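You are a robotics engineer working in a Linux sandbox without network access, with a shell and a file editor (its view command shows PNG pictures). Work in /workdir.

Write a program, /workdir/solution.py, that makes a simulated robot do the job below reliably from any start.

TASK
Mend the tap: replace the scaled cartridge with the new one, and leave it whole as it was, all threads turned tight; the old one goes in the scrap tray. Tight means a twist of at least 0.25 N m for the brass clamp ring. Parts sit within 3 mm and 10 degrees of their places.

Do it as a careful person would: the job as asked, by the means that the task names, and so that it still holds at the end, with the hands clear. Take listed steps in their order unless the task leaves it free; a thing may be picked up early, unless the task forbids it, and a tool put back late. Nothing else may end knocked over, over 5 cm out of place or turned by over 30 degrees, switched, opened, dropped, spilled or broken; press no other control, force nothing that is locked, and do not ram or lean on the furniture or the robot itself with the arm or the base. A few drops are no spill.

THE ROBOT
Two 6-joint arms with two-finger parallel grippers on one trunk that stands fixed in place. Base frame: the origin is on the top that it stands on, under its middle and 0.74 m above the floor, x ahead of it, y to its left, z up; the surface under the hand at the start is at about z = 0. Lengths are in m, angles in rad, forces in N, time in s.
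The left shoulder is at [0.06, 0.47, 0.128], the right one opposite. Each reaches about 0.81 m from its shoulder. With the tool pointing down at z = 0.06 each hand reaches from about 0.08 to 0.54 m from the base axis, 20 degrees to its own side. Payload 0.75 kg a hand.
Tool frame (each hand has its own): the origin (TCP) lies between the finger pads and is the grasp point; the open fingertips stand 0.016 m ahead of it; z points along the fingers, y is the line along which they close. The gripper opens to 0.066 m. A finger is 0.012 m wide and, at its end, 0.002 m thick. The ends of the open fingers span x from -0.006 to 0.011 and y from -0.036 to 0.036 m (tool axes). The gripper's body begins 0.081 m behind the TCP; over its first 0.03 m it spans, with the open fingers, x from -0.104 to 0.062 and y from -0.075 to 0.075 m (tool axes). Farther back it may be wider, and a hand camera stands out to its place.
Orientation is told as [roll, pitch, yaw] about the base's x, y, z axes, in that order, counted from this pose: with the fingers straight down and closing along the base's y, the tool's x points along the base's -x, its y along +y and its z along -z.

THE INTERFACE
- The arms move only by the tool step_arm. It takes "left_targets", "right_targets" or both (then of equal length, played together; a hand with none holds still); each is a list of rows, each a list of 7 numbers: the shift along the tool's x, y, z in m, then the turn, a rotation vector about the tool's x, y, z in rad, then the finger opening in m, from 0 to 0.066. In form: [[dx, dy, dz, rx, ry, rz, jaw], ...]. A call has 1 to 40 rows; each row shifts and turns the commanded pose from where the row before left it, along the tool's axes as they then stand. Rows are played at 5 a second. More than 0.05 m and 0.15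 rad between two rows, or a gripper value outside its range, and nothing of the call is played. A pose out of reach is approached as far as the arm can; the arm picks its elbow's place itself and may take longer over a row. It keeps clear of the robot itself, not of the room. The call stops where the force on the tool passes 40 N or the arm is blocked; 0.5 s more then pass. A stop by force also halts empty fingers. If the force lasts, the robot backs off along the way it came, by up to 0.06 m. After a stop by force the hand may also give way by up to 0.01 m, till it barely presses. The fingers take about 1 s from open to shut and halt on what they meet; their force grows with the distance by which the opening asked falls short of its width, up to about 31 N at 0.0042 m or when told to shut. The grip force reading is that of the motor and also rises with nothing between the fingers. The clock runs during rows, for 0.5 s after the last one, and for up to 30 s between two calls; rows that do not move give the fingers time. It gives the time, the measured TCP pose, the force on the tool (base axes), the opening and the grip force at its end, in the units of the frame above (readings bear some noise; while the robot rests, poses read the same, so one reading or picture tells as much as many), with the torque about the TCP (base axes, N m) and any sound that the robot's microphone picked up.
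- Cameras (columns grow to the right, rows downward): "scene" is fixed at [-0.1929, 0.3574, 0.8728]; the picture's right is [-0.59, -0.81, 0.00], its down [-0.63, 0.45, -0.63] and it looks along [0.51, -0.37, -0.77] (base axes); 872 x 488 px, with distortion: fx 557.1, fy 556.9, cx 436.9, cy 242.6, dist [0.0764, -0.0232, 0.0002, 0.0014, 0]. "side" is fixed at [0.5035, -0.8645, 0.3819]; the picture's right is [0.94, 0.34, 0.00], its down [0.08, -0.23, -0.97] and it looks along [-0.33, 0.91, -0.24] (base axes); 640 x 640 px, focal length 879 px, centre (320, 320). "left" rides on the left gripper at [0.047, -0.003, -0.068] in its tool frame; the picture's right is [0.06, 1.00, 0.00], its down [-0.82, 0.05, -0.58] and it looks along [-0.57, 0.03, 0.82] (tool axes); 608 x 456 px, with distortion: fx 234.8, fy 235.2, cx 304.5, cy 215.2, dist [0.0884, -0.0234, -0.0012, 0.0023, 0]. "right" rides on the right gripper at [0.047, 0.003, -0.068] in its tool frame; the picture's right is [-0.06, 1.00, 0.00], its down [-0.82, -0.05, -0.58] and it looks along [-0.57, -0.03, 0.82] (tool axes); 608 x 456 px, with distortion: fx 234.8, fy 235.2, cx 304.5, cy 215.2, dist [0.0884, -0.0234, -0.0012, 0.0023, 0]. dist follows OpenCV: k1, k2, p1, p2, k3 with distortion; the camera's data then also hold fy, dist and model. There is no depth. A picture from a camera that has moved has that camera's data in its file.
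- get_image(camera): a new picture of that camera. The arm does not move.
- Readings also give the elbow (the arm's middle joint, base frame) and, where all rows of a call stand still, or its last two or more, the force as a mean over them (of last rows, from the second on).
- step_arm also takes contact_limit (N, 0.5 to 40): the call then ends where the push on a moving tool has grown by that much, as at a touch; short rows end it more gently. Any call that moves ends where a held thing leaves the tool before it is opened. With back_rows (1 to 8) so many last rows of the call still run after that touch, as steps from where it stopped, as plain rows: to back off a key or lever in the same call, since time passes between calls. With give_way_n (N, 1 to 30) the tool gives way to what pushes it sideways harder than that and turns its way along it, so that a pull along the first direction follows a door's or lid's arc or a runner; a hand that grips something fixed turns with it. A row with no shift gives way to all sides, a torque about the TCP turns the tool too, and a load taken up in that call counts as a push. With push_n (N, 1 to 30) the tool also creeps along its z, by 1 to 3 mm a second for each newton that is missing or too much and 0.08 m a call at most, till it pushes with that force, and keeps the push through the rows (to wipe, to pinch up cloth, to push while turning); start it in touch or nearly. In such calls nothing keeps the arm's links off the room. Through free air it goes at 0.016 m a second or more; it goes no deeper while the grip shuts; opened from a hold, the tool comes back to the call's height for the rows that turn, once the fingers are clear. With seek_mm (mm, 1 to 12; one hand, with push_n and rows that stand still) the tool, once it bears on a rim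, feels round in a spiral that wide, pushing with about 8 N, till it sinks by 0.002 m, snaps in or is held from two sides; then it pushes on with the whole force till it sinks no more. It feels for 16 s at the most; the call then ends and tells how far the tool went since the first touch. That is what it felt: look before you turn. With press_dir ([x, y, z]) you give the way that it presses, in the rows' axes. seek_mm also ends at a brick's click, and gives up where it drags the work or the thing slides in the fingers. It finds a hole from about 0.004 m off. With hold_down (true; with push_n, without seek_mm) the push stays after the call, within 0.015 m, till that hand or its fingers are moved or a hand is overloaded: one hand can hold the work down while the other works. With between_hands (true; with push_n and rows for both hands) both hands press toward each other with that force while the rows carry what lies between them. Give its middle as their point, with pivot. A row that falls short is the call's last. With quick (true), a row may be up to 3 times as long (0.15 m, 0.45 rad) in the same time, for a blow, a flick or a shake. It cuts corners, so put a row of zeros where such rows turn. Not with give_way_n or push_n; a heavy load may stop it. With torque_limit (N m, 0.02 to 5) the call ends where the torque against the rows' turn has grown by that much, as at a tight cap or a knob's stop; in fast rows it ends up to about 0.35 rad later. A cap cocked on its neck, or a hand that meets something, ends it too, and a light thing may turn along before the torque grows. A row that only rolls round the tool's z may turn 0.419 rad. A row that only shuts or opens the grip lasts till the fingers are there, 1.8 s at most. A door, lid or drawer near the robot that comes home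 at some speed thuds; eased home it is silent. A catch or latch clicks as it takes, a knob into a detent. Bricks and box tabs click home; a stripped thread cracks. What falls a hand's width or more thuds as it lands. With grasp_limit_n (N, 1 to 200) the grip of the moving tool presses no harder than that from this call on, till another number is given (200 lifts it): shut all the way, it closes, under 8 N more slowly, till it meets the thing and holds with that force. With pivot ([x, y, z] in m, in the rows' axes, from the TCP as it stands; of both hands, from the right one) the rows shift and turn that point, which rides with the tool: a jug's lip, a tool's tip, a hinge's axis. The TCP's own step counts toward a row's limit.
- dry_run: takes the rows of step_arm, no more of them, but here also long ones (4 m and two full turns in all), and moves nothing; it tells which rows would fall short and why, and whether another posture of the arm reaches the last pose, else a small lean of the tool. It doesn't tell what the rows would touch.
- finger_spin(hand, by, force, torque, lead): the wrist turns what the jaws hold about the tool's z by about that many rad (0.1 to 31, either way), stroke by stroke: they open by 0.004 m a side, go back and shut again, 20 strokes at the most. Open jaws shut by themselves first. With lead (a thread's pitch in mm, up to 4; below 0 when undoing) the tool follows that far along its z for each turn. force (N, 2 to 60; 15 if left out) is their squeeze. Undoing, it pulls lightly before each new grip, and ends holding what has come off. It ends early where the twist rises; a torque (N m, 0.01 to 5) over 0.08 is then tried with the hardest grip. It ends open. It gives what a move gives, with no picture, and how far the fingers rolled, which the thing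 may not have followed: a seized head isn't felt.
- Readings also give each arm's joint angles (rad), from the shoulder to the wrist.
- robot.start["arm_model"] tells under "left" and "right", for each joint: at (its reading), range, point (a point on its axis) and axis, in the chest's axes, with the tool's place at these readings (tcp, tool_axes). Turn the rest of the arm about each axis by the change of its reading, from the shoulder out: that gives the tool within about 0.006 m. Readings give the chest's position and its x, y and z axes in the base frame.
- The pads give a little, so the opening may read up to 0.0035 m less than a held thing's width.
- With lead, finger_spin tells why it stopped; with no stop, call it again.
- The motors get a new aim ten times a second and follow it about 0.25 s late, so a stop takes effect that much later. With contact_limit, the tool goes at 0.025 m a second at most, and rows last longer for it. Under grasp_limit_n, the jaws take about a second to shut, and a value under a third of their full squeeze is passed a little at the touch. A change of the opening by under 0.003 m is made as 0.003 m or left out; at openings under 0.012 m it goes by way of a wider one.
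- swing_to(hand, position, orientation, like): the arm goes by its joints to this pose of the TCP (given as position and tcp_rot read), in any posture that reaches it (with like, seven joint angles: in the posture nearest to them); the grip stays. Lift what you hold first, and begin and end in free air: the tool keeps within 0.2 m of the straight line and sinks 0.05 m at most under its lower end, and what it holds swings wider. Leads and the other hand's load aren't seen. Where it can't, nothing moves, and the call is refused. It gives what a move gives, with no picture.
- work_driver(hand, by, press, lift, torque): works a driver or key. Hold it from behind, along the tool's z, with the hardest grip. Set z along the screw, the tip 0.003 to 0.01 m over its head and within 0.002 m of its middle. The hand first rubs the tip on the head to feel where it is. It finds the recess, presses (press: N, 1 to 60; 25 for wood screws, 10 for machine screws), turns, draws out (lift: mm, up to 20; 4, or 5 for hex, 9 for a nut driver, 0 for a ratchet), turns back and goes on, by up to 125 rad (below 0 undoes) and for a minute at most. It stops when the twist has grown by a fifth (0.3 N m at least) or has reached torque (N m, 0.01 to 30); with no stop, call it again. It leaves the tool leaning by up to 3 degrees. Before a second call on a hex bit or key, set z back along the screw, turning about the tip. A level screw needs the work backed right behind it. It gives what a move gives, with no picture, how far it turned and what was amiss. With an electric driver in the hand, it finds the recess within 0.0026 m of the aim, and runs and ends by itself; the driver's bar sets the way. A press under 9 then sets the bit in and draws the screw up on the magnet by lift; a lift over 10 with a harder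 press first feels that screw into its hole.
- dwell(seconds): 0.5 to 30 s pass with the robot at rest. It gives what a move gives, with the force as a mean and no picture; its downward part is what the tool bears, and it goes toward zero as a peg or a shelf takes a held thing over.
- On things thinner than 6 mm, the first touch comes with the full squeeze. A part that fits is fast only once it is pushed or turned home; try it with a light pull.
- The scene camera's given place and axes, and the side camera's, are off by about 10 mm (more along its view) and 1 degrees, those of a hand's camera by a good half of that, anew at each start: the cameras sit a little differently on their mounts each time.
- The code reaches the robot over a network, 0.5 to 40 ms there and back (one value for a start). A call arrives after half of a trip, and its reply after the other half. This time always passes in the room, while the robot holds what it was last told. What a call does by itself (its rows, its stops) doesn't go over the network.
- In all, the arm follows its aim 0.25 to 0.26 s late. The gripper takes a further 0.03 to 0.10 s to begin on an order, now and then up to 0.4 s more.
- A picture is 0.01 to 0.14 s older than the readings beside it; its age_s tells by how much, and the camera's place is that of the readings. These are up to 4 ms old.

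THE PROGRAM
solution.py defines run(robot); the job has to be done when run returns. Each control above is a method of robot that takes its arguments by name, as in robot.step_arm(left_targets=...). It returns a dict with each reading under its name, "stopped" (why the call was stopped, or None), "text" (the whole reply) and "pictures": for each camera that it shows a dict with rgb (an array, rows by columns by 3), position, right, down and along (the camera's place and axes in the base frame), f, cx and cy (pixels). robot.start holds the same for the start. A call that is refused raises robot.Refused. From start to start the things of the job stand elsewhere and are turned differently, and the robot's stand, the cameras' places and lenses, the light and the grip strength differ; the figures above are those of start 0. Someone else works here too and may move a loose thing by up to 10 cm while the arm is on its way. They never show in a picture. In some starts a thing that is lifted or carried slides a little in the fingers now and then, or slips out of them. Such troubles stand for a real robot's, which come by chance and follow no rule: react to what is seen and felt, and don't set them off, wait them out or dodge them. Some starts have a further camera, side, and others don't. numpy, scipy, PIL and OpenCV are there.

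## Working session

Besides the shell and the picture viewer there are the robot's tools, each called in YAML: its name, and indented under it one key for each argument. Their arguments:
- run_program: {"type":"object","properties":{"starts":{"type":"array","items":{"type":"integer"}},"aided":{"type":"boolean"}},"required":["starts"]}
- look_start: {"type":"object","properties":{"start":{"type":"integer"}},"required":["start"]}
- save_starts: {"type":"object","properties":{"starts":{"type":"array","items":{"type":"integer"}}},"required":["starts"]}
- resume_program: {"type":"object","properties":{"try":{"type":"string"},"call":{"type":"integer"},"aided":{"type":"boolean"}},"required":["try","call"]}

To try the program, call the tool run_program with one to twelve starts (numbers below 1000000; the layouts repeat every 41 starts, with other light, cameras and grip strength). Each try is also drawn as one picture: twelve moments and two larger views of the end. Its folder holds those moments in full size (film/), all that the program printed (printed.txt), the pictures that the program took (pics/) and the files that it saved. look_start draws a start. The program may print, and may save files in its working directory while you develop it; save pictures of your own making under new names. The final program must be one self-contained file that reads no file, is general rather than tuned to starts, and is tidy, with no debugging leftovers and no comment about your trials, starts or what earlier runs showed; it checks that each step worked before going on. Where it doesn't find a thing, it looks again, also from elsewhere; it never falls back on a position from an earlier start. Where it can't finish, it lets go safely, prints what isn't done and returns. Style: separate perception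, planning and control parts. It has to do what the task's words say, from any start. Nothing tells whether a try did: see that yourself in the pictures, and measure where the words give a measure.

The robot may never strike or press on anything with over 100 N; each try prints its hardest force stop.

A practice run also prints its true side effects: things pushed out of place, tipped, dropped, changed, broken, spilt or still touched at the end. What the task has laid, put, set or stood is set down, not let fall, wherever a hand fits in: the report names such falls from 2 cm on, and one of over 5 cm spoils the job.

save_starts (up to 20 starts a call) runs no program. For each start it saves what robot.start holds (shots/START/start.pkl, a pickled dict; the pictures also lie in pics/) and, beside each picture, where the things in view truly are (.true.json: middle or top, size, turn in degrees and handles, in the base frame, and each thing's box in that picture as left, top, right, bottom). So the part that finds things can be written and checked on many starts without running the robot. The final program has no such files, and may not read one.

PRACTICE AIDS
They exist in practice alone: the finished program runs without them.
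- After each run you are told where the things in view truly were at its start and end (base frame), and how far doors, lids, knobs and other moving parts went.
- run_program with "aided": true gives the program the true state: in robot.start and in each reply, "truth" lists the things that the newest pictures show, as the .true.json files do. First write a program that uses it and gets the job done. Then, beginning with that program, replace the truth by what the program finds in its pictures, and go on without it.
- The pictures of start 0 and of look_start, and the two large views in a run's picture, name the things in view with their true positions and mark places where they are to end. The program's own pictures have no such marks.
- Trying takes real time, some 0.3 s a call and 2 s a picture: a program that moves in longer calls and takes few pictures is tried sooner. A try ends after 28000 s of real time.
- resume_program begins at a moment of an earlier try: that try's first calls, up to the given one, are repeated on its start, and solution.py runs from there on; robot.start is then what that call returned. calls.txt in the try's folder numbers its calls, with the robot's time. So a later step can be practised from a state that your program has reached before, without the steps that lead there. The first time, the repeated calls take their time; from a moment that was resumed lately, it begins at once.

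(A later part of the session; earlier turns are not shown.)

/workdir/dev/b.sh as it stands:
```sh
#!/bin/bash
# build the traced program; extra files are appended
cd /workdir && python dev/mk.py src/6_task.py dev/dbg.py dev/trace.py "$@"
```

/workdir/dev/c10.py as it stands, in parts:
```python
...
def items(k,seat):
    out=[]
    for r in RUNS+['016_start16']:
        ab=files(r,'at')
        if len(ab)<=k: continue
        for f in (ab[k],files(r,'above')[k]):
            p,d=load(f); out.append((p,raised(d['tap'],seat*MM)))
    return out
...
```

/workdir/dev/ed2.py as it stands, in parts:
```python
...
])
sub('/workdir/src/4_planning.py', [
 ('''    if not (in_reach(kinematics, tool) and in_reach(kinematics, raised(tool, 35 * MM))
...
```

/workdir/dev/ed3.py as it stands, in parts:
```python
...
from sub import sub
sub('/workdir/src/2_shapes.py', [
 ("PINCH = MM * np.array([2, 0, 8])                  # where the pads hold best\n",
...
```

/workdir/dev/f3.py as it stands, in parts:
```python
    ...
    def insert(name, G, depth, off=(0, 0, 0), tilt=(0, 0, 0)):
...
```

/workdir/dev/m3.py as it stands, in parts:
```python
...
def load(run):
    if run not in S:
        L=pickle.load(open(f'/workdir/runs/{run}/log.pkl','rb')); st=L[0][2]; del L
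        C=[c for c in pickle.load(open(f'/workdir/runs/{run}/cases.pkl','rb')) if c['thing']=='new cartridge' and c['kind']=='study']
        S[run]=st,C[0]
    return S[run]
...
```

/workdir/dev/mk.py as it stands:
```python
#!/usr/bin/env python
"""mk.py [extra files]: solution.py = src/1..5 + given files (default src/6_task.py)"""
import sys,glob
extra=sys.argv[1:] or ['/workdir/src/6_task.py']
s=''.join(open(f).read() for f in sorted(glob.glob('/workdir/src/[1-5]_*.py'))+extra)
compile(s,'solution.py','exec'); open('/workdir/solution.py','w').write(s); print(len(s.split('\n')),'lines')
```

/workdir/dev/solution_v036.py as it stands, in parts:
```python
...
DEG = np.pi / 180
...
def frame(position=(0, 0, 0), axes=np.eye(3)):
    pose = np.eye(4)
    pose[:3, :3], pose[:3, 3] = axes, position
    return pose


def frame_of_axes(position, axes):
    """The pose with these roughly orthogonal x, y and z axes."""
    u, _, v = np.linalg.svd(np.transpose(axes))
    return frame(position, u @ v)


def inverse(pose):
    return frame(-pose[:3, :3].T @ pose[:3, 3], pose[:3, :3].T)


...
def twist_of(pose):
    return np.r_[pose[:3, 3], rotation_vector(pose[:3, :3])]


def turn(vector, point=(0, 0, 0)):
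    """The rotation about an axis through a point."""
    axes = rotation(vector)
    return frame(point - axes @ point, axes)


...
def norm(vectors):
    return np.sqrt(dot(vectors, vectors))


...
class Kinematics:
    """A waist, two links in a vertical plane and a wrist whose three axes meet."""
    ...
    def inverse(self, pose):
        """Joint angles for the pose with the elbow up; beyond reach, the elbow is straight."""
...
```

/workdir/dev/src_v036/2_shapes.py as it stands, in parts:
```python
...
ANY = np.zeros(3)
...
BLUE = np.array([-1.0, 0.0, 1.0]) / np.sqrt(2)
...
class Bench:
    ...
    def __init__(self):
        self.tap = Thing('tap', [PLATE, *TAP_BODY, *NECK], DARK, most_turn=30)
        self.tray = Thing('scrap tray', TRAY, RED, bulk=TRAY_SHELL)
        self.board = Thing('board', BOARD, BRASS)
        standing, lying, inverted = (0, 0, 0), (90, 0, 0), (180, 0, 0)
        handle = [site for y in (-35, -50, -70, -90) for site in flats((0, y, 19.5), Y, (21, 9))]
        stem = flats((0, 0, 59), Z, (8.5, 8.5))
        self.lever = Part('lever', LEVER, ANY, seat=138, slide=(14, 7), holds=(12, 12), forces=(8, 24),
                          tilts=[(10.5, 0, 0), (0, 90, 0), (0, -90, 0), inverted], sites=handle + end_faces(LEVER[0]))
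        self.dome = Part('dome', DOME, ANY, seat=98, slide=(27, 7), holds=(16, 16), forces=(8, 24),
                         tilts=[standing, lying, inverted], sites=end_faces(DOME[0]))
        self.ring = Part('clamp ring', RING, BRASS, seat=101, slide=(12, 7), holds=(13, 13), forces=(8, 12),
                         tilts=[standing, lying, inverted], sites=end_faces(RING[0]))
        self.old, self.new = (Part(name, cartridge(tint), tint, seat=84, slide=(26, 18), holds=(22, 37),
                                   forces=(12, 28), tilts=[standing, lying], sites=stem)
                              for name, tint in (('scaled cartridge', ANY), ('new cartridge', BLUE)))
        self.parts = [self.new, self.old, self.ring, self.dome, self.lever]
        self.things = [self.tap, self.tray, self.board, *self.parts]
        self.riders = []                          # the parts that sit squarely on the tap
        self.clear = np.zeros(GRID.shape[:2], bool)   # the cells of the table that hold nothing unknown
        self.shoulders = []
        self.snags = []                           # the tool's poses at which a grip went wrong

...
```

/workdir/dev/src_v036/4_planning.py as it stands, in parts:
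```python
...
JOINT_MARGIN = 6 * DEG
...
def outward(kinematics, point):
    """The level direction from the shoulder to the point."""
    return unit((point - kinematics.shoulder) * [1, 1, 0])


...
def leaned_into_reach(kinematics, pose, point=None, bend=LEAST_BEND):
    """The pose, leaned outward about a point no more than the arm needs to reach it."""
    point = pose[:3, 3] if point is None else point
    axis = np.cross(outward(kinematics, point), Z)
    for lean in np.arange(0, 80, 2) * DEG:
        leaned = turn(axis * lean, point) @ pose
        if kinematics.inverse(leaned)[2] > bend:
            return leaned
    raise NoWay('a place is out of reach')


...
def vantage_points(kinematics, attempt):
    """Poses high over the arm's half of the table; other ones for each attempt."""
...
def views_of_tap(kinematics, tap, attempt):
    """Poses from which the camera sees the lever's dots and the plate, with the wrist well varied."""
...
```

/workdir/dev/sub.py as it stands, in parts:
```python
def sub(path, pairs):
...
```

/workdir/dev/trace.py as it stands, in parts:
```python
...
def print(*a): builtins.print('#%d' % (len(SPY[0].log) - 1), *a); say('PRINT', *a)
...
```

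```bash
cd /workdir && python - <<'E'
import json,glob,cv2,numpy as np
R='runs/036_start227'
calls=[l.split() for l in open(R+'/calls.txt')]
g=[int(c[0]) for c in calls if c[3]=='get_image']
P=[f for f in sorted(glob.glob(R+'/pics/*.png')) if '/000_' not in f]
print(len(g),len(P))
ims=[]
for c,f in zip(g,P):
    if 255<c<305:
        d=json.load(open(f[:-3]+'json')); print(c,f.split('/')[-1],d['position'],d['along'])
        im=cv2.resize(cv2.imread(f),None,fx=.66,fy=.66); cv2.putText(im,'call %d %s'%(c,f.split('/')[-1]),(4,16),0,0.5,(0,255,255),2); ims.append(im)
while len(ims)%3: ims.append(ims[0]*0)
cv2.imwrite('pics/t227.png',np.vstack([np.hstack(ims[i:i+3]) for i in range(0,len(ims),3)]))
E
```

```text
130 130
258 295_left.png [0.2239, 0.2277, 0.1172] [0.4416, 0.411, -0.7976]
271 309_right.png [0.1664, 0.0224, 0.2853] [0.1841, -0.5497, -0.8148]
275 313_right.png [0.1433, -0.0163, 0.2907] [0.537, 0.0127, -0.8434]
278 316_right.png [0.1676, -0.0522, 0.2957] [0.1296, 0.5398, -0.8317]
280 318_right.png [0.2106, -0.0385, 0.2908] [-0.4942, 0.33, -0.8042]
283 321_right.png [0.2111, 0.0033, 0.2901] [-0.5173, -0.325, -0.7917]
290 329_right.png [0.1766, 0.0205, 0.2964] [-0.0022, -0.5847, -0.8112]
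293 332_right.png [0.1454, -0.0055, 0.2962] [0.5148, -0.1786, -0.8385]
296 335_right.png [0.1583, -0.0467, 0.2927] [0.3073, 0.445, -0.8412]
299 338_right.png [0.1994, -0.0481, 0.292] [-0.3536, 0.4694, -0.8091]
301 340_right.png [0.2163, -0.0072, 0.2912] [-0.5921, -0.1424, -0.7932]
```

View /workdir/pics/t227.png

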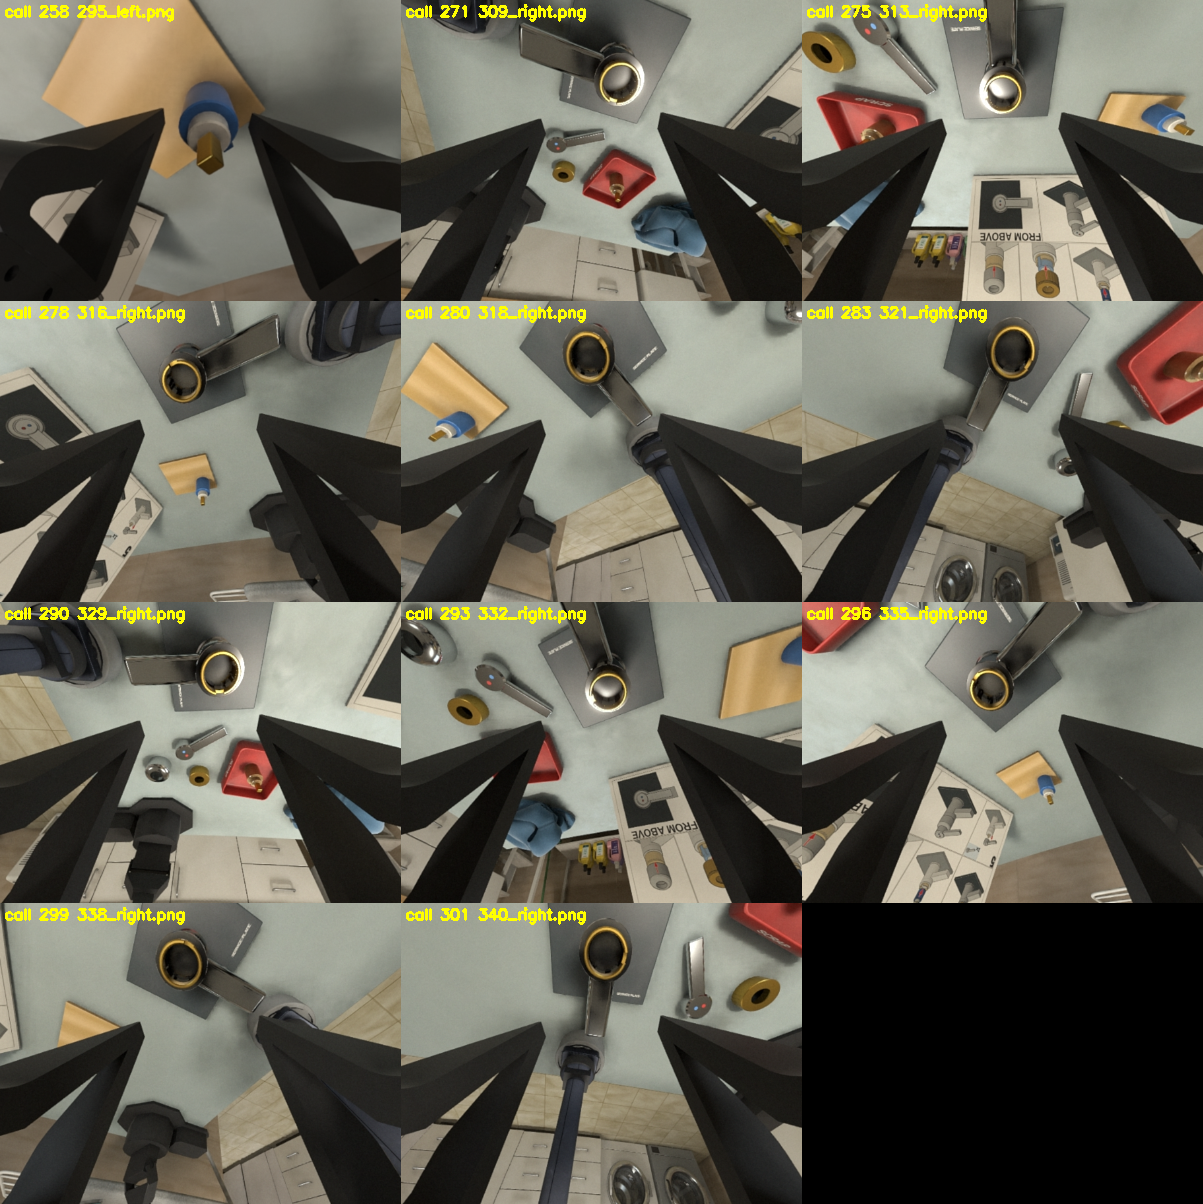

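```bash
cd /workdir && cat > solution.py <<'E'
def run(robot):
    print(robot.start.get('stopped')); print(robot.start.get('text'))
E
```

```text
(no output)
```

resume_program:
  try: "036_start227"
  call: 285

```text
start 227: the program ran to its end; ended at 490 s after 0 calls; force stops 0; side effects: none; picture: runs/038_start227/film.png
truly, at the start (base frame, m): spare basin tap middle [0.176, -0.01, 0.055], turned -85.0 degrees; new cartridge middle [0.257, 0.26, 0.042], turned 87.0 degrees; chrome dome middle [0.196, -0.008, 0.117], turned -85.0 degrees; chrome lever middle [0.157, -0.012, 0.15], turned -85.0 degrees; scrap top [0.307, -0.24, 0.004], turned -100.0 degrees; scrap tray middle [0.307, -0.24, 0.018], turned -100.0 degrees; cartridge board middle [0.285, 0.232, 0.004], turned -92.0 degrees; tap leaflet middle [0.523, 0.135, 0.133], turned -86.0 degrees; blue shorts middle [0.539, -0.349, 0.033], its own corners (two of the hem, then the upper outer ends) [[0.493, -0.339, 0.001], [0.502, -0.469, 0.001], [0.607, -0.467, 0.006], [0.632, -0.319, 0.002]], the middle of its top edge [0.559, -0.425, 0.001], 18% lying open
truly, at the end (base frame, m): spare basin tap middle [0.176, -0.011, 0.055], turned -86.0 degrees; new cartridge middle [0.257, 0.259, 0.042], turned 88.0 degrees; brass clamp ring middle [0.179, -0.266, 0.012], turned -58.0 degrees; chrome dome middle [0.08, -0.241, 0.019], turned -56.0 degrees; chrome lever middle [0.178, -0.163, 0.009], turned 120.0 degrees; scaled cartridge middle [0.306, -0.243, 0.038], turned -97.0 degrees; scrap top [0.307, -0.24, 0.004], turned -100.0 degrees; cartridge board middle [0.285, 0.232, 0.004], turned -92.0 degrees; scrap tray middle [0.307, -0.24, 0.018], turned -100.0 degrees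; tap leaflet middle [0.523, 0.135, 0.133], turned -86.0 degrees
None
time: 490.4
left_position: [0.2583, 0.4259, 0.3175]
left_tcp_rot: [0.04, 0.016, -0.3]
left_ft_force: [-1.4, 0.2, -1.5]
left_moment: [0.0, 0.07, 0.02]
left_width: 0.0528
left_finger_force: 0.1
left_joint angles: [0.26, -0.457, 0.0, 1.71, -0.044, 1.904, -0.054]
left_elbow: [-0.0159, 0.49, 0.423]
right_position: [0.1711, -0.0229, 0.3174]
right_tcp_rot: [-0.019, -0.023, -2.506]
right_ft_force: [4.8, 17.7, 9.6]
right_moment: [-0.32, 0.04, 0.01]
right_width: 0.0661
right_finger_force: 0.0
right_joint angles: [1.314, 0.592, 0.0, 0.365, 0.037, 2.19, -2.442]
right_elbow: [0.1149, -0.26, 0.3439]
right hand out of reach, approached as far as the arm can: row 1 (row 1: joint 5 at its end (1 is at the shoulder); short by 0.009 m and 0.017 rad)
right joints allow a turn about the tool's z of: [5.411, -0.524]
chest position: [-0.0001, 0.0002, 0.128]
chest axes: [[1.0, 0.0, 0.0], [0.0, 1.0, 0.0], [0.0, 0.0, 1.0]]
```

```bash
cd /workdir && python dev/mk.py && cmp solution.py dev/solution_v036.py && echo restored
```

```text
2245 lines
restored
```

```bash
cd /workdir && sed -n '/^class Kinematics/,$p' src/1_geometry.py && python - <<'E'
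import pickle,numpy as np,glob
L=pickle.load(open('runs/037_start227/log.pkl','rb'))
m=L[0][2]['arm_model']['right']
for k,v in m.items():
    print(k, v if k!='joints' else '')
    if k=='joints':
        for j in v: print('   ',j)
# highest wrist pitch seen, and all reach complaints
for f in sorted(glob.glob('runs/03[0-7]_*/dev.txt')):
    for l in open(f):
        if 'reach' in l: print(f.split('/')[1], l.strip()[:260])
E
```

```text
class Kinematics:
    """A waist, two links in a vertical plane and a wrist whose three axes meet."""

    def __init__(self, model, chest):
        self.used = [i for i, axis in enumerate(model['axis']) if norm(axis) > 0.5]
        self.points = transform(chest, np.array(model['point'])[self.used])
        self.axes = unit(np.array(model['axis'])[self.used] @ chest[:3, :3].T)
        self.limits = np.array(model['range'])[self.used]
        self.tool = chest @ frame_of_axes(model['tcp'], model['tool_axes'])
        self.rest = np.array(model['at'])[self.used]
        straight = np.r_[self.rest[:3], 0, 0, 0]
        self.tool, self.points, self.axes = self.chain(straight)
        self.rest = straight
        self.shoulder = self.points[1]
        self.wrist_in_tool = transform(inverse(self.tool), self.points[4])
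        self.links = norm(self.points[[2, 4]] - self.points[[1, 2]])
        across = unit(np.cross(Z, self.points[4] - self.shoulder))
        self.senses = np.sign([self.axes[0] @ Z, -self.axes[1] @ across, -self.axes[2] @ across])
        self.rest_angles = self._arm_angles(self.points[4])
        self.wrist_frame = frame_of_axes(
            (0, 0, 0), [self.axes[3], self.axes[4], np.cross(self.axes[3], self.axes[4])])[:3, :3]
        self.roll_sense = np.sign(self.axes[3] @ self.axes[5])

    def chain(self, joints):
        """The tool's pose, and a point and the direction of each joint's axis."""
        pose, points, axes = np.eye(4), [], []
        for point, axis, angle in zip(self.points, self.axes, joints - self.rest):
            points.append(transform(pose, point))
            axes.append(pose[:3, :3] @ axis)
            pose = pose @ turn(axis * angle, point)
        return pose @ self.tool, np.array(points), np.array(axes)

    def forward(self, joints):
        return self.chain(joints)[0]

    def levers(self, joints):
        """How the tool's position changes with each joint, one row a joint."""
        pose, points, axes = self.chain(joints)
        return np.cross(axes, pose[:3, 3] - points)

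    def _arm_angles(self, wrist):
        offset = wrist - self.shoulder
        upper, fore = self.links
        span = min(norm(offset), upper + fore)
        at_shoulder = np.arccos(np.clip((upper**2 + span**2 - fore**2) / (2 * upper * span), -1, 1))
        at_elbow = np.arccos(np.clip((upper**2 + fore**2 - span**2) / (2 * upper * fore), -1, 1))
        rise = np.arctan2(offset[2], norm(offset[:2]))
        return self.senses * [np.arctan2(offset[1], offset[0]), rise + at_shoulder, at_elbow]

    def inverse(self, pose):
        """Joint angles for the pose with the elbow up; beyond reach, the elbow is straight."""
        arm = self.rest[:3] + self._arm_angles(transform(pose, self.wrist_in_tool)) - self.rest_angles
        arm[0] = wrapped(arm[0])
        carried = np.eye(3)
        for axis, angle in zip(self.axes, arm - self.rest[:3]):
            carried = carried @ rotation(axis * angle)
        m = self.wrist_frame.T @ carried.T @ pose[:3, :3] @ self.tool[:3, :3].T @ self.wrist_frame
        return np.r_[arm, np.arctan2(m[1, 0], -m[2, 0]), np.arccos(np.clip(m[0, 0], -1, 1)),
                     self.roll_sense * np.arctan2(m[0, 1], m[0, 2])]

    def like(self, pose, joints):
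        """The joint angles for the pose that are closest to the given ones, even past a half turn."""
        return joints + wrapped(self.inverse(pose) - joints)
at [0.87808, 0.17401, 0.0, 1.14145, 0.00087, 1.83766, 0.87685]
range [[-3.05433, 3.05433], [-1.81514, 1.22173], [0.0, 0.0], [0.03491, 3.10669], [-3.05433, 3.05433], [-1.8326, 2.19911], [-3.05433, 3.05433]]
point [[0.06, -0.47, -0.048], [0.06, -0.47, 0.0], [0.06, -0.47, 0.0], [0.1306, -0.3849, 0.2852], [0.2542, -0.236, 0.3357], [0.316, -0.1615, 0.3609], [0.3152, -0.1624, 0.2562]]
axis [[0.0, 0.0, 1.0], [-0.7695, 0.6387, 0.0], [0.0, 0.0, 0.0], [-0.7695, 0.6387, 0.0], [0.618, 0.7445, 0.2525], [-0.7696, 0.6385, 0.0008], [-0.008, -0.0085, -0.9999]]
slides [False, False, False, False, False, False, False]
tcp [0.3145, -0.1632, 0.1612]
tool_axes [[-1.0, -0.0006, 0.0072], [-0.0007, 1.0, -0.0085], [-0.0072, -0.0085, -0.9999]]
```

```bash
cd /workdir && python - <<'E'
import pickle,numpy as np,glob
for f in sorted(glob.glob('runs/033_*/log.pkl')+glob.glob('runs/037_*/log.pkl')):
    L=pickle.load(open(f,'rb')); out=[]
    for i,(n,a,r) in enumerate(L):
        if n!='step_arm' or not isinstance(r,dict): continue
        s='left' if 'left_targets' in a else 'right'
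        q=r[s+'_joint angles']
        if q[5]>2.199-np.radians(7): out.append('%d%s %.2f/el%.2f/z%.2f%s'%(i,s[0],q[5],q[3],r[s+'_position'][2],'*' if a[s+'_targets'][-1][6]==0 else ''))
    print(f.split('/')[1],len(out),out[:8])
    del L
E
```

```text
033_start200 0 []
033_start201 1 ['56l 2.11/el0.37/z0.32']
033_start202 2 ['65r 2.17/el0.41/z0.32', '546r 2.15/el0.39/z0.33']
033_start203 3 ['3r 2.15/el0.43/z0.31', '79l 2.15/el0.47/z0.32', '432l 2.14/el0.49/z0.32']
033_start204 5 ['6l 2.10/el0.45/z0.31', '64r 2.09/el0.44/z0.32', '381r 2.10/el0.34/z0.19*', '382r 2.10/el0.35/z0.19*', '545r 2.10/el0.39/z0.32']
033_start205 0 []
033_start206 4 ['3r 2.13/el0.54/z0.31', '43l 2.11/el0.34/z0.32', '80l 2.12/el0.33/z0.32', '514l 2.09/el0.39/z0.32']
033_start207 3 ['76l 2.20/el0.27/z0.32', '189l 2.12/el0.57/z0.32', '493l 2.17/el0.35/z0.32']
033_start208 5 ['3r 2.11/el0.60/z0.31', '78l 2.10/el0.50/z0.32', '232l 2.18/el1.63/z0.32', '259l 2.18/el1.72/z0.30*', '699l 2.17/el0.37/z0.32']
033_start209 2 ['42l 2.09/el0.45/z0.32', '440l 2.17/el0.29/z0.33']
033_start210 2 ['77l 2.13/el0.25/z0.32', '482l 2.09/el0.38/z0.32']
033_start211 2 ['56l 2.08/el0.65/z0.24', '248l 2.15/el1.62/z0.32']
037_start221 4 ['3r 2.19/el0.41/z0.31', '40l 2.14/el0.49/z0.31', '79l 2.12/el0.49/z0.32', '524l 2.17/el0.42/z0.32']
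037_start224 5 ['3r 2.14/el0.33/z0.31', '40l 2.12/el0.46/z0.32', '76l 2.08/el0.47/z0.32', '221l 2.17/el1.57/z0.32', '433l 2.15/el0.38/z0.32']
037_start227 2 ['55r 2.12/el0.45/z0.32', '481r 2.13/el0.37/z0.32']
```

```bash
cd /workdir && python - <<'E'
import sys; sys.path.insert(0,'dev')
from sub import sub
sub('src/4_planning.py', [("""    axis = np.cross(outward(kinematics, point), Z)
    for lean in np.arange(0, 80, 2) * DEG:
        leaned = turn(axis * lean, point) @ pose
        if kinematics.inverse(leaned)[2] > bend:
            return leaned
""", """    axis = np.cross(outward(kinematics, point), Z)
    for lean in np.arange(0, 80, 2) * DEG:
        leaned = turn(axis * lean, point) @ pose
        elbow, _, wrist = kinematics.inverse(leaned)[2:5]
        if elbow > bend and wrist < kinematics.limits[4, 1] - JOINT_MARGIN:
            return leaned
""")])
sub('src/2_shapes.py', [("""slide=(26, 18), holds=(22, 37),""", """slide=(26, 18), holds=(22, hold),"""),
 ("""for name, tint in (('scaled cartridge', ANY), ('new cartridge', BLUE)))""", """for name, tint, hold in (('scaled cartridge', ANY, 38), ('new cartridge', BLUE, 37)))""")])
E
python dev/mk.py && awk 'length>120' solution.py | wc -l && diff dev/solution_v036.py solution.py
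cat > dev/r1.py <<'E'
import importlib.util,pickle,glob,numpy as np
def load(p):
    s=importlib.util.spec_from_file_location('m'+str(abs(hash(p))),p); m=importlib.util.module_from_spec(s); s.loader.exec_module(m); return m
A,B=load('/workdir/dev/solution_v036.py'),load('/workdir/solution.py')
st=pickle.load(open('/workdir/runs/037_start227/log.pkl','rb'))[0][2]
for side in ('left','right'):
    K=[M.Kinematics(st['arm_model'][side],M.frame_of_axes(st['chest position'],st['chest axes'])) for M in (A,B)]
    d=lambda P,Q:[int(round(np.degrees(np.linalg.norm(A.twist_of(A.inverse(p)@q)[3:])))) for p,q in zip(P,Q)]
    for att in range(3): print(side,'vantage',att,d(A.vantage_points(K[0],att),B.vantage_points(K[1],att)))
    for x,y in ((.17,-.07),(.2,0),(.32,0.0),(.3,.07),(.32,-.07)):
        T=A.frame((x,y,0)); print(side,x,y,d(A.views_of_tap(K[0],T,0),B.views_of_tap(K[1],T,0)))
E
python dev/r1.py
```

```text
2246 lines
0
472c472
<         self.old, self.new = (Part(name, cartridge(tint), tint, seat=84, slide=(26, 18), holds=(22, 37),
---
>         self.old, self.new = (Part(name, cartridge(tint), tint, seat=84, slide=(26, 18), holds=(22, hold),
474c474
<                               for name, tint in (('scaled cartridge', ANY), ('new cartridge', BLUE)))
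---
>                               for name, tint, hold in (('scaled cartridge', ANY, 38), ('new cartridge', BLUE, 37)))
1179c1179,1180
<         if kinematics.inverse(leaned)[2] > bend:
---
>         elbow, _, wrist = kinematics.inverse(leaned)[2:5]
>         if elbow > bend and wrist < kinematics.limits[4, 1] - JOINT_MARGIN:
left vantage 0 [0, 0, 0, 0, 0, 0]
left vantage 1 [0, 0, 0, 0, 0, 0]
left vantage 2 [0, 0, 0, 0, 0, 0]
left 0.17 -0.07 [0, 0, 0, 0, 0, 0, 0, 0, 0, 0, 0, 0, 0, 0, 0, 0]
left 0.2 0 [0, 0, 0, 0, 0, 0, 0, 0, 0, 0, 0, 0, 0, 0, 0, 0]
left 0.32 0.0 [0, 0, 0, 0, 0, 0, 0, 0, 0, 0, 0, 0, 0, 0, 0, 0]
left 0.3 0.07 [0, 0, 0, 0, 0, 0, 0, 0, 0, 0, 0, 0, 0, 0, 0, 0]
left 0.32 -0.07 [0, 0, 0, 0, 0, 0, 0, 0, 0, 0, 0, 0, 0, 0, 0, 0]
right vantage 0 [0, 0, 0, 0, 0, 0]
right vantage 1 [0, 0, 0, 0, 0, 0]
right vantage 2 [0, 0, 0, 0, 0, 0]
right 0.17 -0.07 [0, 0, 0, 0, 0, 0, 0, 0, 0, 0, 0, 0, 0, 0, 0, 0]
right 0.2 0 [0, 0, 0, 0, 0, 0, 0, 0, 0, 0, 0, 0, 0, 0, 0, 0]
right 0.32 0.0 [0, 0, 0, 0, 0, 0, 0, 0, 0, 0, 0, 0, 0, 0, 0, 0]
right 0.3 0.07 [0, 0, 0, 0, 0, 0, 0, 0, 0, 0, 0, 0, 0, 0, 0, 0]
right 0.32 -0.07 [0, 0, 0, 0, 0, 0, 0, 0, 0, 0, 0, 0, 0, 0, 0, 0]
```

```bash
cd /workdir && dev/b.sh
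```

```text
2376 lines
```

run_program:
  starts: [228,229,230,231,232,233,234,235,236,237,238,239]
  aided: false

```text
start 228: the program ran to its end; ended at 796 s after 481 calls; force stops 0; side effects: none; picture: runs/039_start228/film.png
truly, at the start (base frame, m): spare basin tap middle [0.194, -0.038, 0.055], turned -51.0 degrees; new cartridge middle [0.312, 0.292, 0.019], turned 62.0 degrees; chrome dome middle [0.209, -0.026, 0.117], turned -51.0 degrees; chrome lever middle [0.179, -0.051, 0.15], turned -51.0 degrees; scrap top [0.183, -0.256, 0.004], turned -93.0 degrees; scrap tray middle [0.183, -0.256, 0.018], turned -93.0 degrees; tap leaflet middle [0.513, 0.099, 0.133], turned -88.0 degrees; blue shorts middle [0.489, -0.349, 0.033], its own corners (two of the hem, then the upper outer ends) [[0.443, -0.339, 0.001], [0.452, -0.469, 0.001], [0.557, -0.467, 0.006], [0.582, -0.319, 0.002]], the middle of its top edge [0.509, -0.425, 0.001], 18% lying open; cartridge board middle [0.19, 0.314, 0.004], turned -108.0 degrees
truly, at the end (base frame, m): spare basin tap middle [0.194, -0.038, 0.055], turned -51.0 degrees; new cartridge middle [0.21, -0.027, 0.118], turned -52.0 degrees; brass clamp ring middle [0.209, -0.026, 0.113], turned 153.0 degrees; chrome dome middle [0.209, -0.026, 0.117], turned -50.0 degrees; chrome lever middle [0.179, -0.051, 0.15], turned -51.0 degrees; scaled cartridge middle [0.184, -0.256, 0.038], turned -89.0 degrees; scrap top [0.183, -0.256, 0.004], turned -93.0 degrees; cartridge board middle [0.19, 0.314, 0.004], turned -108.0 degrees; scrap tray middle [0.183, -0.256, 0.018], turned -93.0 degrees; blue shorts middle [0.489, -0.349, 0.033], its own corners (two of the hem, then the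 upper outer ends) [[0.443, -0.339, 0.001], [0.452, -0.469, 0.001], [0.557, -0.467, 0.006], [0.582, -0.319, 0.002]], the middle of its top edge [0.509, -0.425, 0.001], 18% lying open
#481 The tap is mended.

start 229: the program ran to its end; ended at 726 s after 445 calls; force stops 0; side effects: none; picture: runs/039_start229/film.png
truly, at the start (base frame, m): spare basin tap middle [0.27, -0.004, 0.055], turned -113.0 degrees; new cartridge middle [0.297, 0.227, 0.042], turned 94.0 degrees; chrome dome middle [0.288, -0.012, 0.117], turned -113.0 degrees; chrome lever middle [0.252, 0.003, 0.15], turned -113.0 degrees; scrap top [0.245, -0.221, 0.004], turned -82.0 degrees; scrap tray middle [0.245, -0.221, 0.018], turned -82.0 degrees; cartridge board middle [0.317, 0.279, 0.004], turned -100.0 degrees; tap leaflet middle [0.543, 0.029, 0.133], turned -102.0 degrees
truly, at the end (base frame, m): spare basin tap middle [0.27, -0.004, 0.055], turned -113.0 degrees; new cartridge middle [0.288, -0.014, 0.118], turned -113.0 degrees; chrome dome middle [0.288, -0.012, 0.117], turned -113.0 degrees; chrome lever middle [0.252, 0.003, 0.15], turned -113.0 degrees; scaled cartridge middle [0.246, -0.223, 0.038], turned -122.0 degrees; scrap top [0.245, -0.221, 0.004], turned -82.0 degrees; cartridge board middle [0.317, 0.279, 0.004], turned -100.0 degrees; scrap tray middle [0.245, -0.221, 0.018], turned -82.0 degrees; blue shorts middle [0.539, -0.399, 0.033], its own corners (two of the hem, then the upper outer ends) [[0.493, -0.389, 0.001], [0.502, -0.519, 0.001], [0.607, -0.517, 0.006], [0.632, -0.369, 0.002]], the middle of its top edge [0.559, -0.475, 0.001], 18% lying open; iron middle [0.14, 0.77, 0.215], turned 70.0 degrees
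truly, parts that move: iron heat dial turns from 0 (shut) to 270 (open) degrees: 0 at the start, 0 to 0 on the way, 0 at the end
#445 The tap is mended.

start 230: the program ran to its end; ended at 718 s after 454 calls; force stops 1, the hardest at 40 N; side effects: none; picture: runs/039_start230/film.png
truly, at the start (base frame, m): spare basin tap middle [0.254, 0.092, 0.055], turned -83.0 degrees; new cartridge middle [0.183, 0.33, 0.042], turned -176.0 degrees; chrome dome middle [0.274, 0.095, 0.117], turned -83.0 degrees; chrome lever middle [0.235, 0.09, 0.15], turned -83.0 degrees; cartridge board middle [0.223, 0.298, 0.004], turned -73.0 degrees; tap leaflet middle [0.511, 0.113, 0.133], turned -93.0 degrees; blue shorts middle [0.489, -0.349, 0.033], its own corners (two of the hem, then the upper outer ends) [[0.443, -0.339, 0.001], [0.452, -0.469, 0.001], [0.557, -0.467, 0.006], [0.582, -0.319, 0.002]], the middle of its top edge [0.509, -0.425, 0.001], 18% lying open; scrap tray middle [0.183, -0.279, 0.018], turned -60.0 degrees
truly, at the end (base frame, m): spare basin tap middle [0.255, 0.093, 0.055], turned -83.0 degrees; new cartridge middle [0.275, 0.094, 0.118], turned -82.0 degrees; chrome dome middle [0.275, 0.095, 0.117], turned -83.0 degrees; chrome lever middle [0.235, 0.091, 0.15], turned -83.0 degrees; scaled cartridge middle [0.181, -0.28, 0.038], turned 179.0 degrees; scrap top [0.183, -0.279, 0.004], turned -60.0 degrees; cartridge board middle [0.223, 0.298, 0.004], turned -73.0 degrees; scrap tray middle [0.183, -0.279, 0.018], turned -60.0 degrees; blue shorts middle [0.489, -0.349, 0.033], its own corners (two of the hem, then the upper outer ends) [[0.443, -0.339, 0.001], [0.452, -0.469, 0.001], [0.557, -0.467,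 0.006], [0.582, -0.319, 0.002]], the middle of its top edge [0.509, -0.425, 0.001], 18% lying open
#454 The tap is mended.

start 231: the program ran to its end; ended at 859 s after 513 calls; force stops 0; side effects: none; picture: runs/039_start231/film.png
truly, at the start (base frame, m): spare basin tap middle [0.19, 0.059, 0.055], turned -59.0 degrees; new cartridge middle [0.188, 0.309, 0.037], turned -178.0 degrees; chrome dome middle [0.208, 0.069, 0.117], turned -59.0 degrees; chrome lever middle [0.174, 0.049, 0.15], turned -59.0 degrees; scrap top [0.247, -0.23, 0.004], turned -63.0 degrees; cartridge board middle [0.271, 0.324, 0.004], turned -73.0 degrees; tap leaflet middle [0.529, 0.143, 0.133], turned -91.0 degrees; scrap tray middle [0.247, -0.23, 0.018], turned -63.0 degrees; blue shorts middle [0.539, -0.299, 0.033], its own corners (two of the hem, then the upper outer ends) [[0.493, -0.289, 0.001], [0.502, -0.419, 0.001], [0.607, -0.417, 0.006], [0.632, -0.269, 0.002]], the middle of its top edge [0.559, -0.375, 0.001], 18% lying open
truly, at the end (base frame, m): spare basin tap middle [0.191, 0.06, 0.055], turned -59.0 degrees; new cartridge middle [0.209, 0.069, 0.118], turned -58.0 degrees; chrome dome middle [0.208, 0.07, 0.117], turned -58.0 degrees; chrome lever middle [0.174, 0.05, 0.15], turned -59.0 degrees; scaled cartridge middle [0.248, -0.229, 0.038], turned -90.0 degrees; scrap top [0.247, -0.23, 0.004], turned -63.0 degrees; cartridge board middle [0.271, 0.324, 0.004], turned -73.0 degrees; scrap tray middle [0.247, -0.23, 0.018], turned -63.0 degrees; blue shorts middle [0.539, -0.299, 0.033], its own corners (two of the hem, then the upper outer ends) [[0.493, -0.289, 0.001], [0.502, -0.419, 0.001], [0.607, -0.417,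 0.006], [0.632, -0.269, 0.002]], the middle of its top edge [0.559, -0.375, 0.001], 18% lying open
#294 Trouble: the clamp ring is not where it was.
#513 The tap is mended.

start 232: the program ran to its end; ended at 699 s after 440 calls; force stops 0; side effects: none; picture: runs/039_start232/film.png
truly, at the start (base frame, m): spare basin tap middle [0.202, 0.018, 0.055], turned -76.0 degrees; new cartridge middle [0.177, 0.351, 0.034], turned -128.0 degrees; chrome dome middle [0.221, 0.023, 0.117], turned -76.0 degrees; chrome lever middle [0.183, 0.013, 0.15], turned -76.0 degrees; scrap top [0.274, -0.263, 0.004], turned -118.0 degrees; tap leaflet middle [0.54, 0.083, 0.133], turned -77.0 degrees; scrap tray middle [0.274, -0.263, 0.018], turned -118.0 degrees; cartridge board middle [0.297, 0.362, 0.004], turned -75.0 degrees; blue shorts middle [0.539, -0.299, 0.033], its own corners (two of the hem, then the upper outer ends) [[0.493, -0.289, 0.001], [0.502, -0.419, 0.001], [0.607, -0.417, 0.006], [0.632, -0.269, 0.002]], the middle of its top edge [0.559, -0.375, 0.001], 18% lying open
truly, at the end (base frame, m): spare basin tap middle [0.203, 0.018, 0.055], turned -76.0 degrees; new cartridge middle [0.223, 0.022, 0.118], turned -75.0 degrees; chrome dome middle [0.222, 0.023, 0.117], turned -74.0 degrees; chrome lever middle [0.184, 0.014, 0.15], turned -76.0 degrees; scaled cartridge middle [0.273, -0.267, 0.038], turned -92.0 degrees; scrap top [0.274, -0.263, 0.004], turned -118.0 degrees; cartridge board middle [0.297, 0.362, 0.004], turned -75.0 degrees; scrap tray middle [0.274, -0.263, 0.018], turned -118.0 degrees; blue shorts middle [0.539, -0.299, 0.033], its own corners (two of the hem, then the upper outer ends) [[0.493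, -0.289, 0.001], [0.502, -0.419, 0.001], [0.607, -0.417, 0.006], [0.632, -0.269, 0.002]], the middle of its top edge [0.559, -0.375, 0.001], 18% lying open
#440 The tap is mended.

start 233: the program ran to its end; ended at 705 s after 457 calls; force stops 0; side effects: none; picture: runs/039_start233/film.png
truly, at the start (base frame, m): spare basin tap middle [0.234, 0.017, 0.055], turned -60.0 degrees; new cartridge middle [0.265, 0.344, 0.042], turned 79.0 degrees; chrome dome middle [0.251, 0.027, 0.117], turned -60.0 degrees; chrome lever middle [0.217, 0.007, 0.15], turned -60.0 degrees; scrap top [0.23, -0.233, 0.004], turned -128.0 degrees; tap leaflet middle [0.513, 0.049, 0.133], turned -90.0 degrees; scrap tray middle [0.23, -0.233, 0.018], turned -128.0 degrees; cartridge board middle [0.234, 0.309, 0.004], turned -88.0 degrees; blue shorts middle [0.489, -0.349, 0.033], its own corners (two of the hem, then the upper outer ends) [[0.443, -0.339, 0.001], [0.452, -0.469, 0.001], [0.557, -0.467, 0.006], [0.582, -0.319, 0.002]], the middle of its top edge [0.509, -0.425, 0.001], 18% lying open
truly, at the end (base frame, m): spare basin tap middle [0.234, 0.019, 0.055], turned -59.0 degrees; new cartridge middle [0.253, 0.028, 0.118], turned -57.0 degrees; chrome dome middle [0.251, 0.029, 0.117], turned -59.0 degrees; chrome lever middle [0.218, 0.009, 0.15], turned -59.0 degrees; scaled cartridge middle [0.231, -0.235, 0.038], turned -91.0 degrees; scrap top [0.23, -0.233, 0.004], turned -128.0 degrees; cartridge board middle [0.234, 0.309, 0.004], turned -88.0 degrees; scrap tray middle [0.23, -0.233, 0.018], turned -128.0 degrees; blue shorts middle [0.489, -0.349, 0.033], its own corners (two of the hem, then the upper outer ends) [[0.443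, -0.339, 0.001], [0.452, -0.469, 0.001], [0.557, -0.467, 0.006], [0.582, -0.319, 0.002]], the middle of its top edge [0.509, -0.425, 0.001], 18% lying open
#457 The tap is mended.

start 234: the program ran to its end; ended at 872 s after 542 calls; force stops 0; side effects: none; picture: runs/039_start234/film.png
truly, at the start (base frame, m): spare basin tap middle [0.191, -0.022, 0.055], turned -57.0 degrees; new cartridge middle [0.326, 0.302, 0.019], turned 106.0 degrees; chrome dome middle [0.208, -0.012, 0.117], turned -57.0 degrees; chrome lever middle [0.175, -0.033, 0.15], turned -57.0 degrees; scrap top [0.257, -0.246, 0.004], turned -77.0 degrees; tap leaflet middle [0.486, 0.059, 0.133], turned -83.0 degrees; scrap tray middle [0.257, -0.246, 0.018], turned -77.0 degrees; cartridge board middle [0.223, 0.243, 0.004], turned -67.0 degrees; blue shorts middle [0.489, -0.349, 0.033], its own corners (two of the hem, then the upper outer ends) [[0.443, -0.339, 0.001], [0.452, -0.469, 0.001], [0.557, -0.467, 0.006], [0.582, -0.319, 0.002]], the middle of its top edge [0.509, -0.425, 0.001], 18% lying open
truly, at the end (base frame, m): spare basin tap middle [0.191, -0.023, 0.055], turned -57.0 degrees; new cartridge middle [0.209, -0.013, 0.118], turned -55.0 degrees; chrome dome middle [0.208, -0.012, 0.117], turned -57.0 degrees; chrome lever middle [0.175, -0.034, 0.15], turned -56.0 degrees; scaled cartridge middle [0.257, -0.247, 0.038], turned -91.0 degrees; scrap top [0.257, -0.246, 0.004], turned -77.0 degrees; scrap tray middle [0.257, -0.246, 0.018], turned -77.0 degrees; cartridge board middle [0.223, 0.243, 0.004], turned -67.0 degrees; blue shorts middle [0.489, -0.349, 0.033], its own corners (two of the hem, then the upper outer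 ends) [[0.443, -0.339, 0.001], [0.452, -0.469, 0.001], [0.557, -0.467, 0.006], [0.582, -0.319, 0.002]], the middle of its top edge [0.509, -0.425, 0.001], 18% lying open
#477 Trouble: the lever sits askew.
#542 The tap is mended.

start 235: the program ran to its end; ended at 729 s after 445 calls; force stops 0; side effects: none; picture: runs/039_start235/film.png
truly, at the start (base frame, m): spare basin tap middle [0.204, 0.039, 0.055], turned -113.0 degrees; new cartridge middle [0.394, 0.215, 0.037], turned 106.0 degrees; chrome dome middle [0.222, 0.031, 0.117], turned -113.0 degrees; chrome lever middle [0.186, 0.046, 0.15], turned -113.0 degrees; scrap top [0.263, -0.242, 0.004], turned -93.0 degrees; scrap tray middle [0.263, -0.242, 0.018], turned -93.0 degrees; cartridge board middle [0.311, 0.262, 0.004], turned -89.0 degrees; tap leaflet middle [0.564, 0.016, 0.133], turned -90.0 degrees
truly, at the end (base frame, m): spare basin tap middle [0.204, 0.039, 0.055], turned -113.0 degrees; new cartridge middle [0.222, 0.03, 0.118], turned -114.0 degrees; chrome dome middle [0.223, 0.031, 0.117], turned -113.0 degrees; chrome lever middle [0.186, 0.047, 0.15], turned -113.0 degrees; scaled cartridge middle [0.262, -0.243, 0.038], turned -178.0 degrees; scrap top [0.263, -0.242, 0.004], turned -93.0 degrees; cartridge board middle [0.311, 0.262, 0.004], turned -89.0 degrees; scrap tray middle [0.263, -0.242, 0.018], turned -93.0 degrees; blue shorts middle [0.539, -0.399, 0.033], its own corners (two of the hem, then the upper outer ends) [[0.493, -0.389, 0.001], [0.502, -0.519, 0.001], [0.607, -0.517, 0.006], [0.632, -0.369, 0.002]], the middle of its top edge [0.559, -0.475, 0.001], 18% lying open; iron middle [0.14, 0.77, 0.215], turned 70.0 degrees
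truly, parts that move: iron heat dial turns from 0 (shut) to 270 (open) degrees: 0 at the start, 0 to 0 on the way, 0 at the end
#445 The tap is mended.

start 236: the program ran to its end; ended at 785 s after 480 calls; force stops 0; side effects: none; picture: runs/039_start236/film.png
truly, at the start (base frame, m): spare basin tap middle [0.184, 0.016, 0.055], turned -56.0 degrees; new cartridge middle [0.217, 0.225, 0.018], turned 4.0 degrees; chrome dome middle [0.201, 0.028, 0.117], turned -56.0 degrees; chrome lever middle [0.168, 0.005, 0.15], turned -56.0 degrees; scrap top [0.18, -0.26, 0.004], turned -106.0 degrees; tap leaflet middle [0.469, 0.068, 0.133], turned -87.0 degrees; cartridge board middle [0.276, 0.34, 0.004], turned -101.0 degrees; scrap tray middle [0.18, -0.26, 0.018], turned -106.0 degrees; blue shorts middle [0.489, -0.349, 0.033], its own corners (two of the hem, then the upper outer ends) [[0.443, -0.339, 0.001], [0.452, -0.469, 0.001], [0.557, -0.467, 0.006], [0.582, -0.319, 0.002]], the middle of its top edge [0.509, -0.425, 0.001], 18% lying open
truly, at the end (base frame, m): spare basin tap middle [0.184, 0.016, 0.055], turned -56.0 degrees; new cartridge middle [0.202, 0.027, 0.118], turned -55.0 degrees; chrome dome middle [0.201, 0.028, 0.117], turned -55.0 degrees; chrome lever middle [0.168, 0.005, 0.15], turned -56.0 degrees; scaled cartridge middle [0.182, -0.26, 0.038], turned -61.0 degrees; scrap top [0.18, -0.26, 0.004], turned -106.0 degrees; cartridge board middle [0.276, 0.34, 0.004], turned -101.0 degrees; scrap tray middle [0.18, -0.26, 0.018], turned -106.0 degrees; blue shorts middle [0.489, -0.349, 0.033], its own corners (two of the hem, then the upper outer ends) [[0.443, -0.339, 0.001], [0.452, -0.469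, 0.001], [0.557, -0.467, 0.006], [0.582, -0.319, 0.002]], the middle of its top edge [0.509, -0.425, 0.001], 18% lying open
#480 The tap is mended.

start 237: the program ran to its end; ended at 713 s after 460 calls; force stops 2, the hardest at 40 N; side effects: none; picture: runs/039_start237/film.png
truly, at the start (base frame, m): spare basin tap middle [0.318, 0.057, 0.055], turned -100.0 degrees; new cartridge middle [0.357, 0.22, 0.034], turned -48.0 degrees; chrome dome middle [0.338, 0.053, 0.117], turned -100.0 degrees; chrome lever middle [0.299, 0.06, 0.15], turned -100.0 degrees; scrap top [0.27, -0.29, 0.004], turned -83.0 degrees; cartridge board middle [0.243, 0.236, 0.004], turned -96.0 degrees; scrap tray middle [0.27, -0.29, 0.018], turned -83.0 degrees; tap leaflet middle [0.579, -0.001, 0.133], turned -88.0 degrees
truly, at the end (base frame, m): spare basin tap middle [0.318, 0.056, 0.055], turned -100.0 degrees; new cartridge middle [0.338, 0.051, 0.118], turned -102.0 degrees; chrome dome middle [0.338, 0.053, 0.117], turned -101.0 degrees; chrome lever middle [0.299, 0.059, 0.15], turned -100.0 degrees; scaled cartridge middle [0.27, -0.292, 0.038], turned -92.0 degrees; scrap top [0.27, -0.29, 0.004], turned -83.0 degrees; scrap tray middle [0.27, -0.29, 0.018], turned -83.0 degrees; cartridge board middle [0.243, 0.236, 0.004], turned -96.0 degrees; blue shorts middle [0.539, -0.399, 0.033], its own corners (two of the hem, then the upper outer ends) [[0.493, -0.389, 0.001], [0.502, -0.519, 0.001], [0.607, -0.517, 0.006], [0.632, -0.369, 0.002]], the middle of its top edge [0.559, -0.475, 0.001], 18% lying open; iron middle [0.14, 0.77, 0.215], turned 70.0 degrees
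truly, parts that move: iron heat dial turns from 0 (shut) to 270 (open) degrees: 0 at the start, 0 to 0 on the way, 0 at the end
#460 The tap is mended.

start 238: the program ran to its end; ended at 756 s after 448 calls; force stops 0; side effects: none; picture: runs/039_start238/film.png
truly, at the start (base frame, m): spare basin tap middle [0.197, 0.079, 0.055], turned -132.0 degrees; new cartridge middle [0.335, 0.247, 0.034], turned -122.0 degrees; chrome dome middle [0.211, 0.066, 0.117], turned -132.0 degrees; chrome lever middle [0.182, 0.092, 0.15], turned -132.0 degrees; scrap top [0.264, -0.23, 0.004], turned -101.0 degrees; cartridge board middle [0.292, 0.346, 0.004], turned -89.0 degrees; tap leaflet middle [0.532, 0.107, 0.133], turned -76.0 degrees; scrap tray middle [0.264, -0.23, 0.018], turned -101.0 degrees; blue shorts middle [0.539, -0.299, 0.033], its own corners (two of the hem, then the upper outer ends) [[0.493, -0.289, 0.001], [0.502, -0.419, 0.001], [0.607, -0.417, 0.006], [0.632, -0.269, 0.002]], the middle of its top edge [0.559, -0.375, 0.001], 18% lying open
truly, at the end (base frame, m): spare basin tap middle [0.197, 0.079, 0.055], turned -132.0 degrees; new cartridge middle [0.21, 0.065, 0.118], turned -133.0 degrees; chrome dome middle [0.211, 0.066, 0.117], turned -133.0 degrees; chrome lever middle [0.182, 0.092, 0.15], turned -132.0 degrees; scaled cartridge middle [0.261, -0.232, 0.038], turned -152.0 degrees; scrap top [0.264, -0.23, 0.004], turned -101.0 degrees; cartridge board middle [0.292, 0.346, 0.004], turned -89.0 degrees; scrap tray middle [0.264, -0.23, 0.018], turned -101.0 degrees; blue shorts middle [0.539, -0.299, 0.033], its own corners (two of the hem, then the upper outer ends) [[0.493, -0.289, 0.001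], [0.502, -0.419, 0.001], [0.607, -0.417, 0.006], [0.632, -0.269, 0.002]], the middle of its top edge [0.559, -0.375, 0.001], 18% lying open
#247 Trouble: the new cartridge is not where it was.
#448 The tap is mended.

start 239: the program ran to its end; ended at 974 s after 619 calls; force stops 0; side effects: none; picture: runs/039_start239/film.png
truly, at the start (base frame, m): spare basin tap middle [0.271, -0.082, 0.055], turned -63.0 degrees; new cartridge middle [0.31, 0.298, 0.042], turned -78.0 degrees; chrome dome middle [0.289, -0.073, 0.117], turned -63.0 degrees; chrome lever middle [0.254, -0.091, 0.15], turned -63.0 degrees; scrap top [0.328, -0.348, 0.004], turned -85.0 degrees; scrap tray middle [0.328, -0.348, 0.018], turned -85.0 degrees; tap leaflet middle [0.543, 0.075, 0.133], turned -86.0 degrees; cartridge board middle [0.3, 0.255, 0.004], turned -114.0 degrees; blue shorts middle [0.539, -0.399, 0.033], its own corners (two of the hem, then the upper outer ends) [[0.493, -0.389, 0.001], [0.502, -0.519, 0.001], [0.607, -0.517, 0.006], [0.632, -0.369, 0.002]], the middle of its top edge [0.559, -0.475, 0.001], 18% lying open
truly, at the end (base frame, m): spare basin tap middle [0.271, -0.081, 0.055], turned -62.0 degrees; new cartridge middle [0.29, -0.073, 0.118], turned -63.0 degrees; chrome dome middle [0.289, -0.072, 0.117], turned -61.0 degrees; chrome lever middle [0.254, -0.09, 0.15], turned -62.0 degrees; scaled cartridge middle [0.325, -0.346, 0.038], turned -121.0 degrees; scrap top [0.328, -0.348, 0.004], turned -85.0 degrees; scrap tray middle [0.328, -0.348, 0.018], turned -85.0 degrees; cartridge board middle [0.3, 0.255, 0.004], turned -114.0 degrees; blue shorts middle [0.539, -0.399, 0.033], its own corners (two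 of the hem, then the upper outer ends) [[0.493, -0.389, 0.001], [0.502, -0.519, 0.001], [0.607, -0.517, 0.006], [0.632, -0.369, 0.002]], the middle of its top edge [0.559, -0.475, 0.001], 18% lying open
truly, parts that move: iron heat dial turns from 0 (shut) to 270 (open) degrees: 0 at the start, 0 to 0 on the way, 0 at the end
#337 Trouble: the new cartridge does not go home.
#619 The tap is mended.
```

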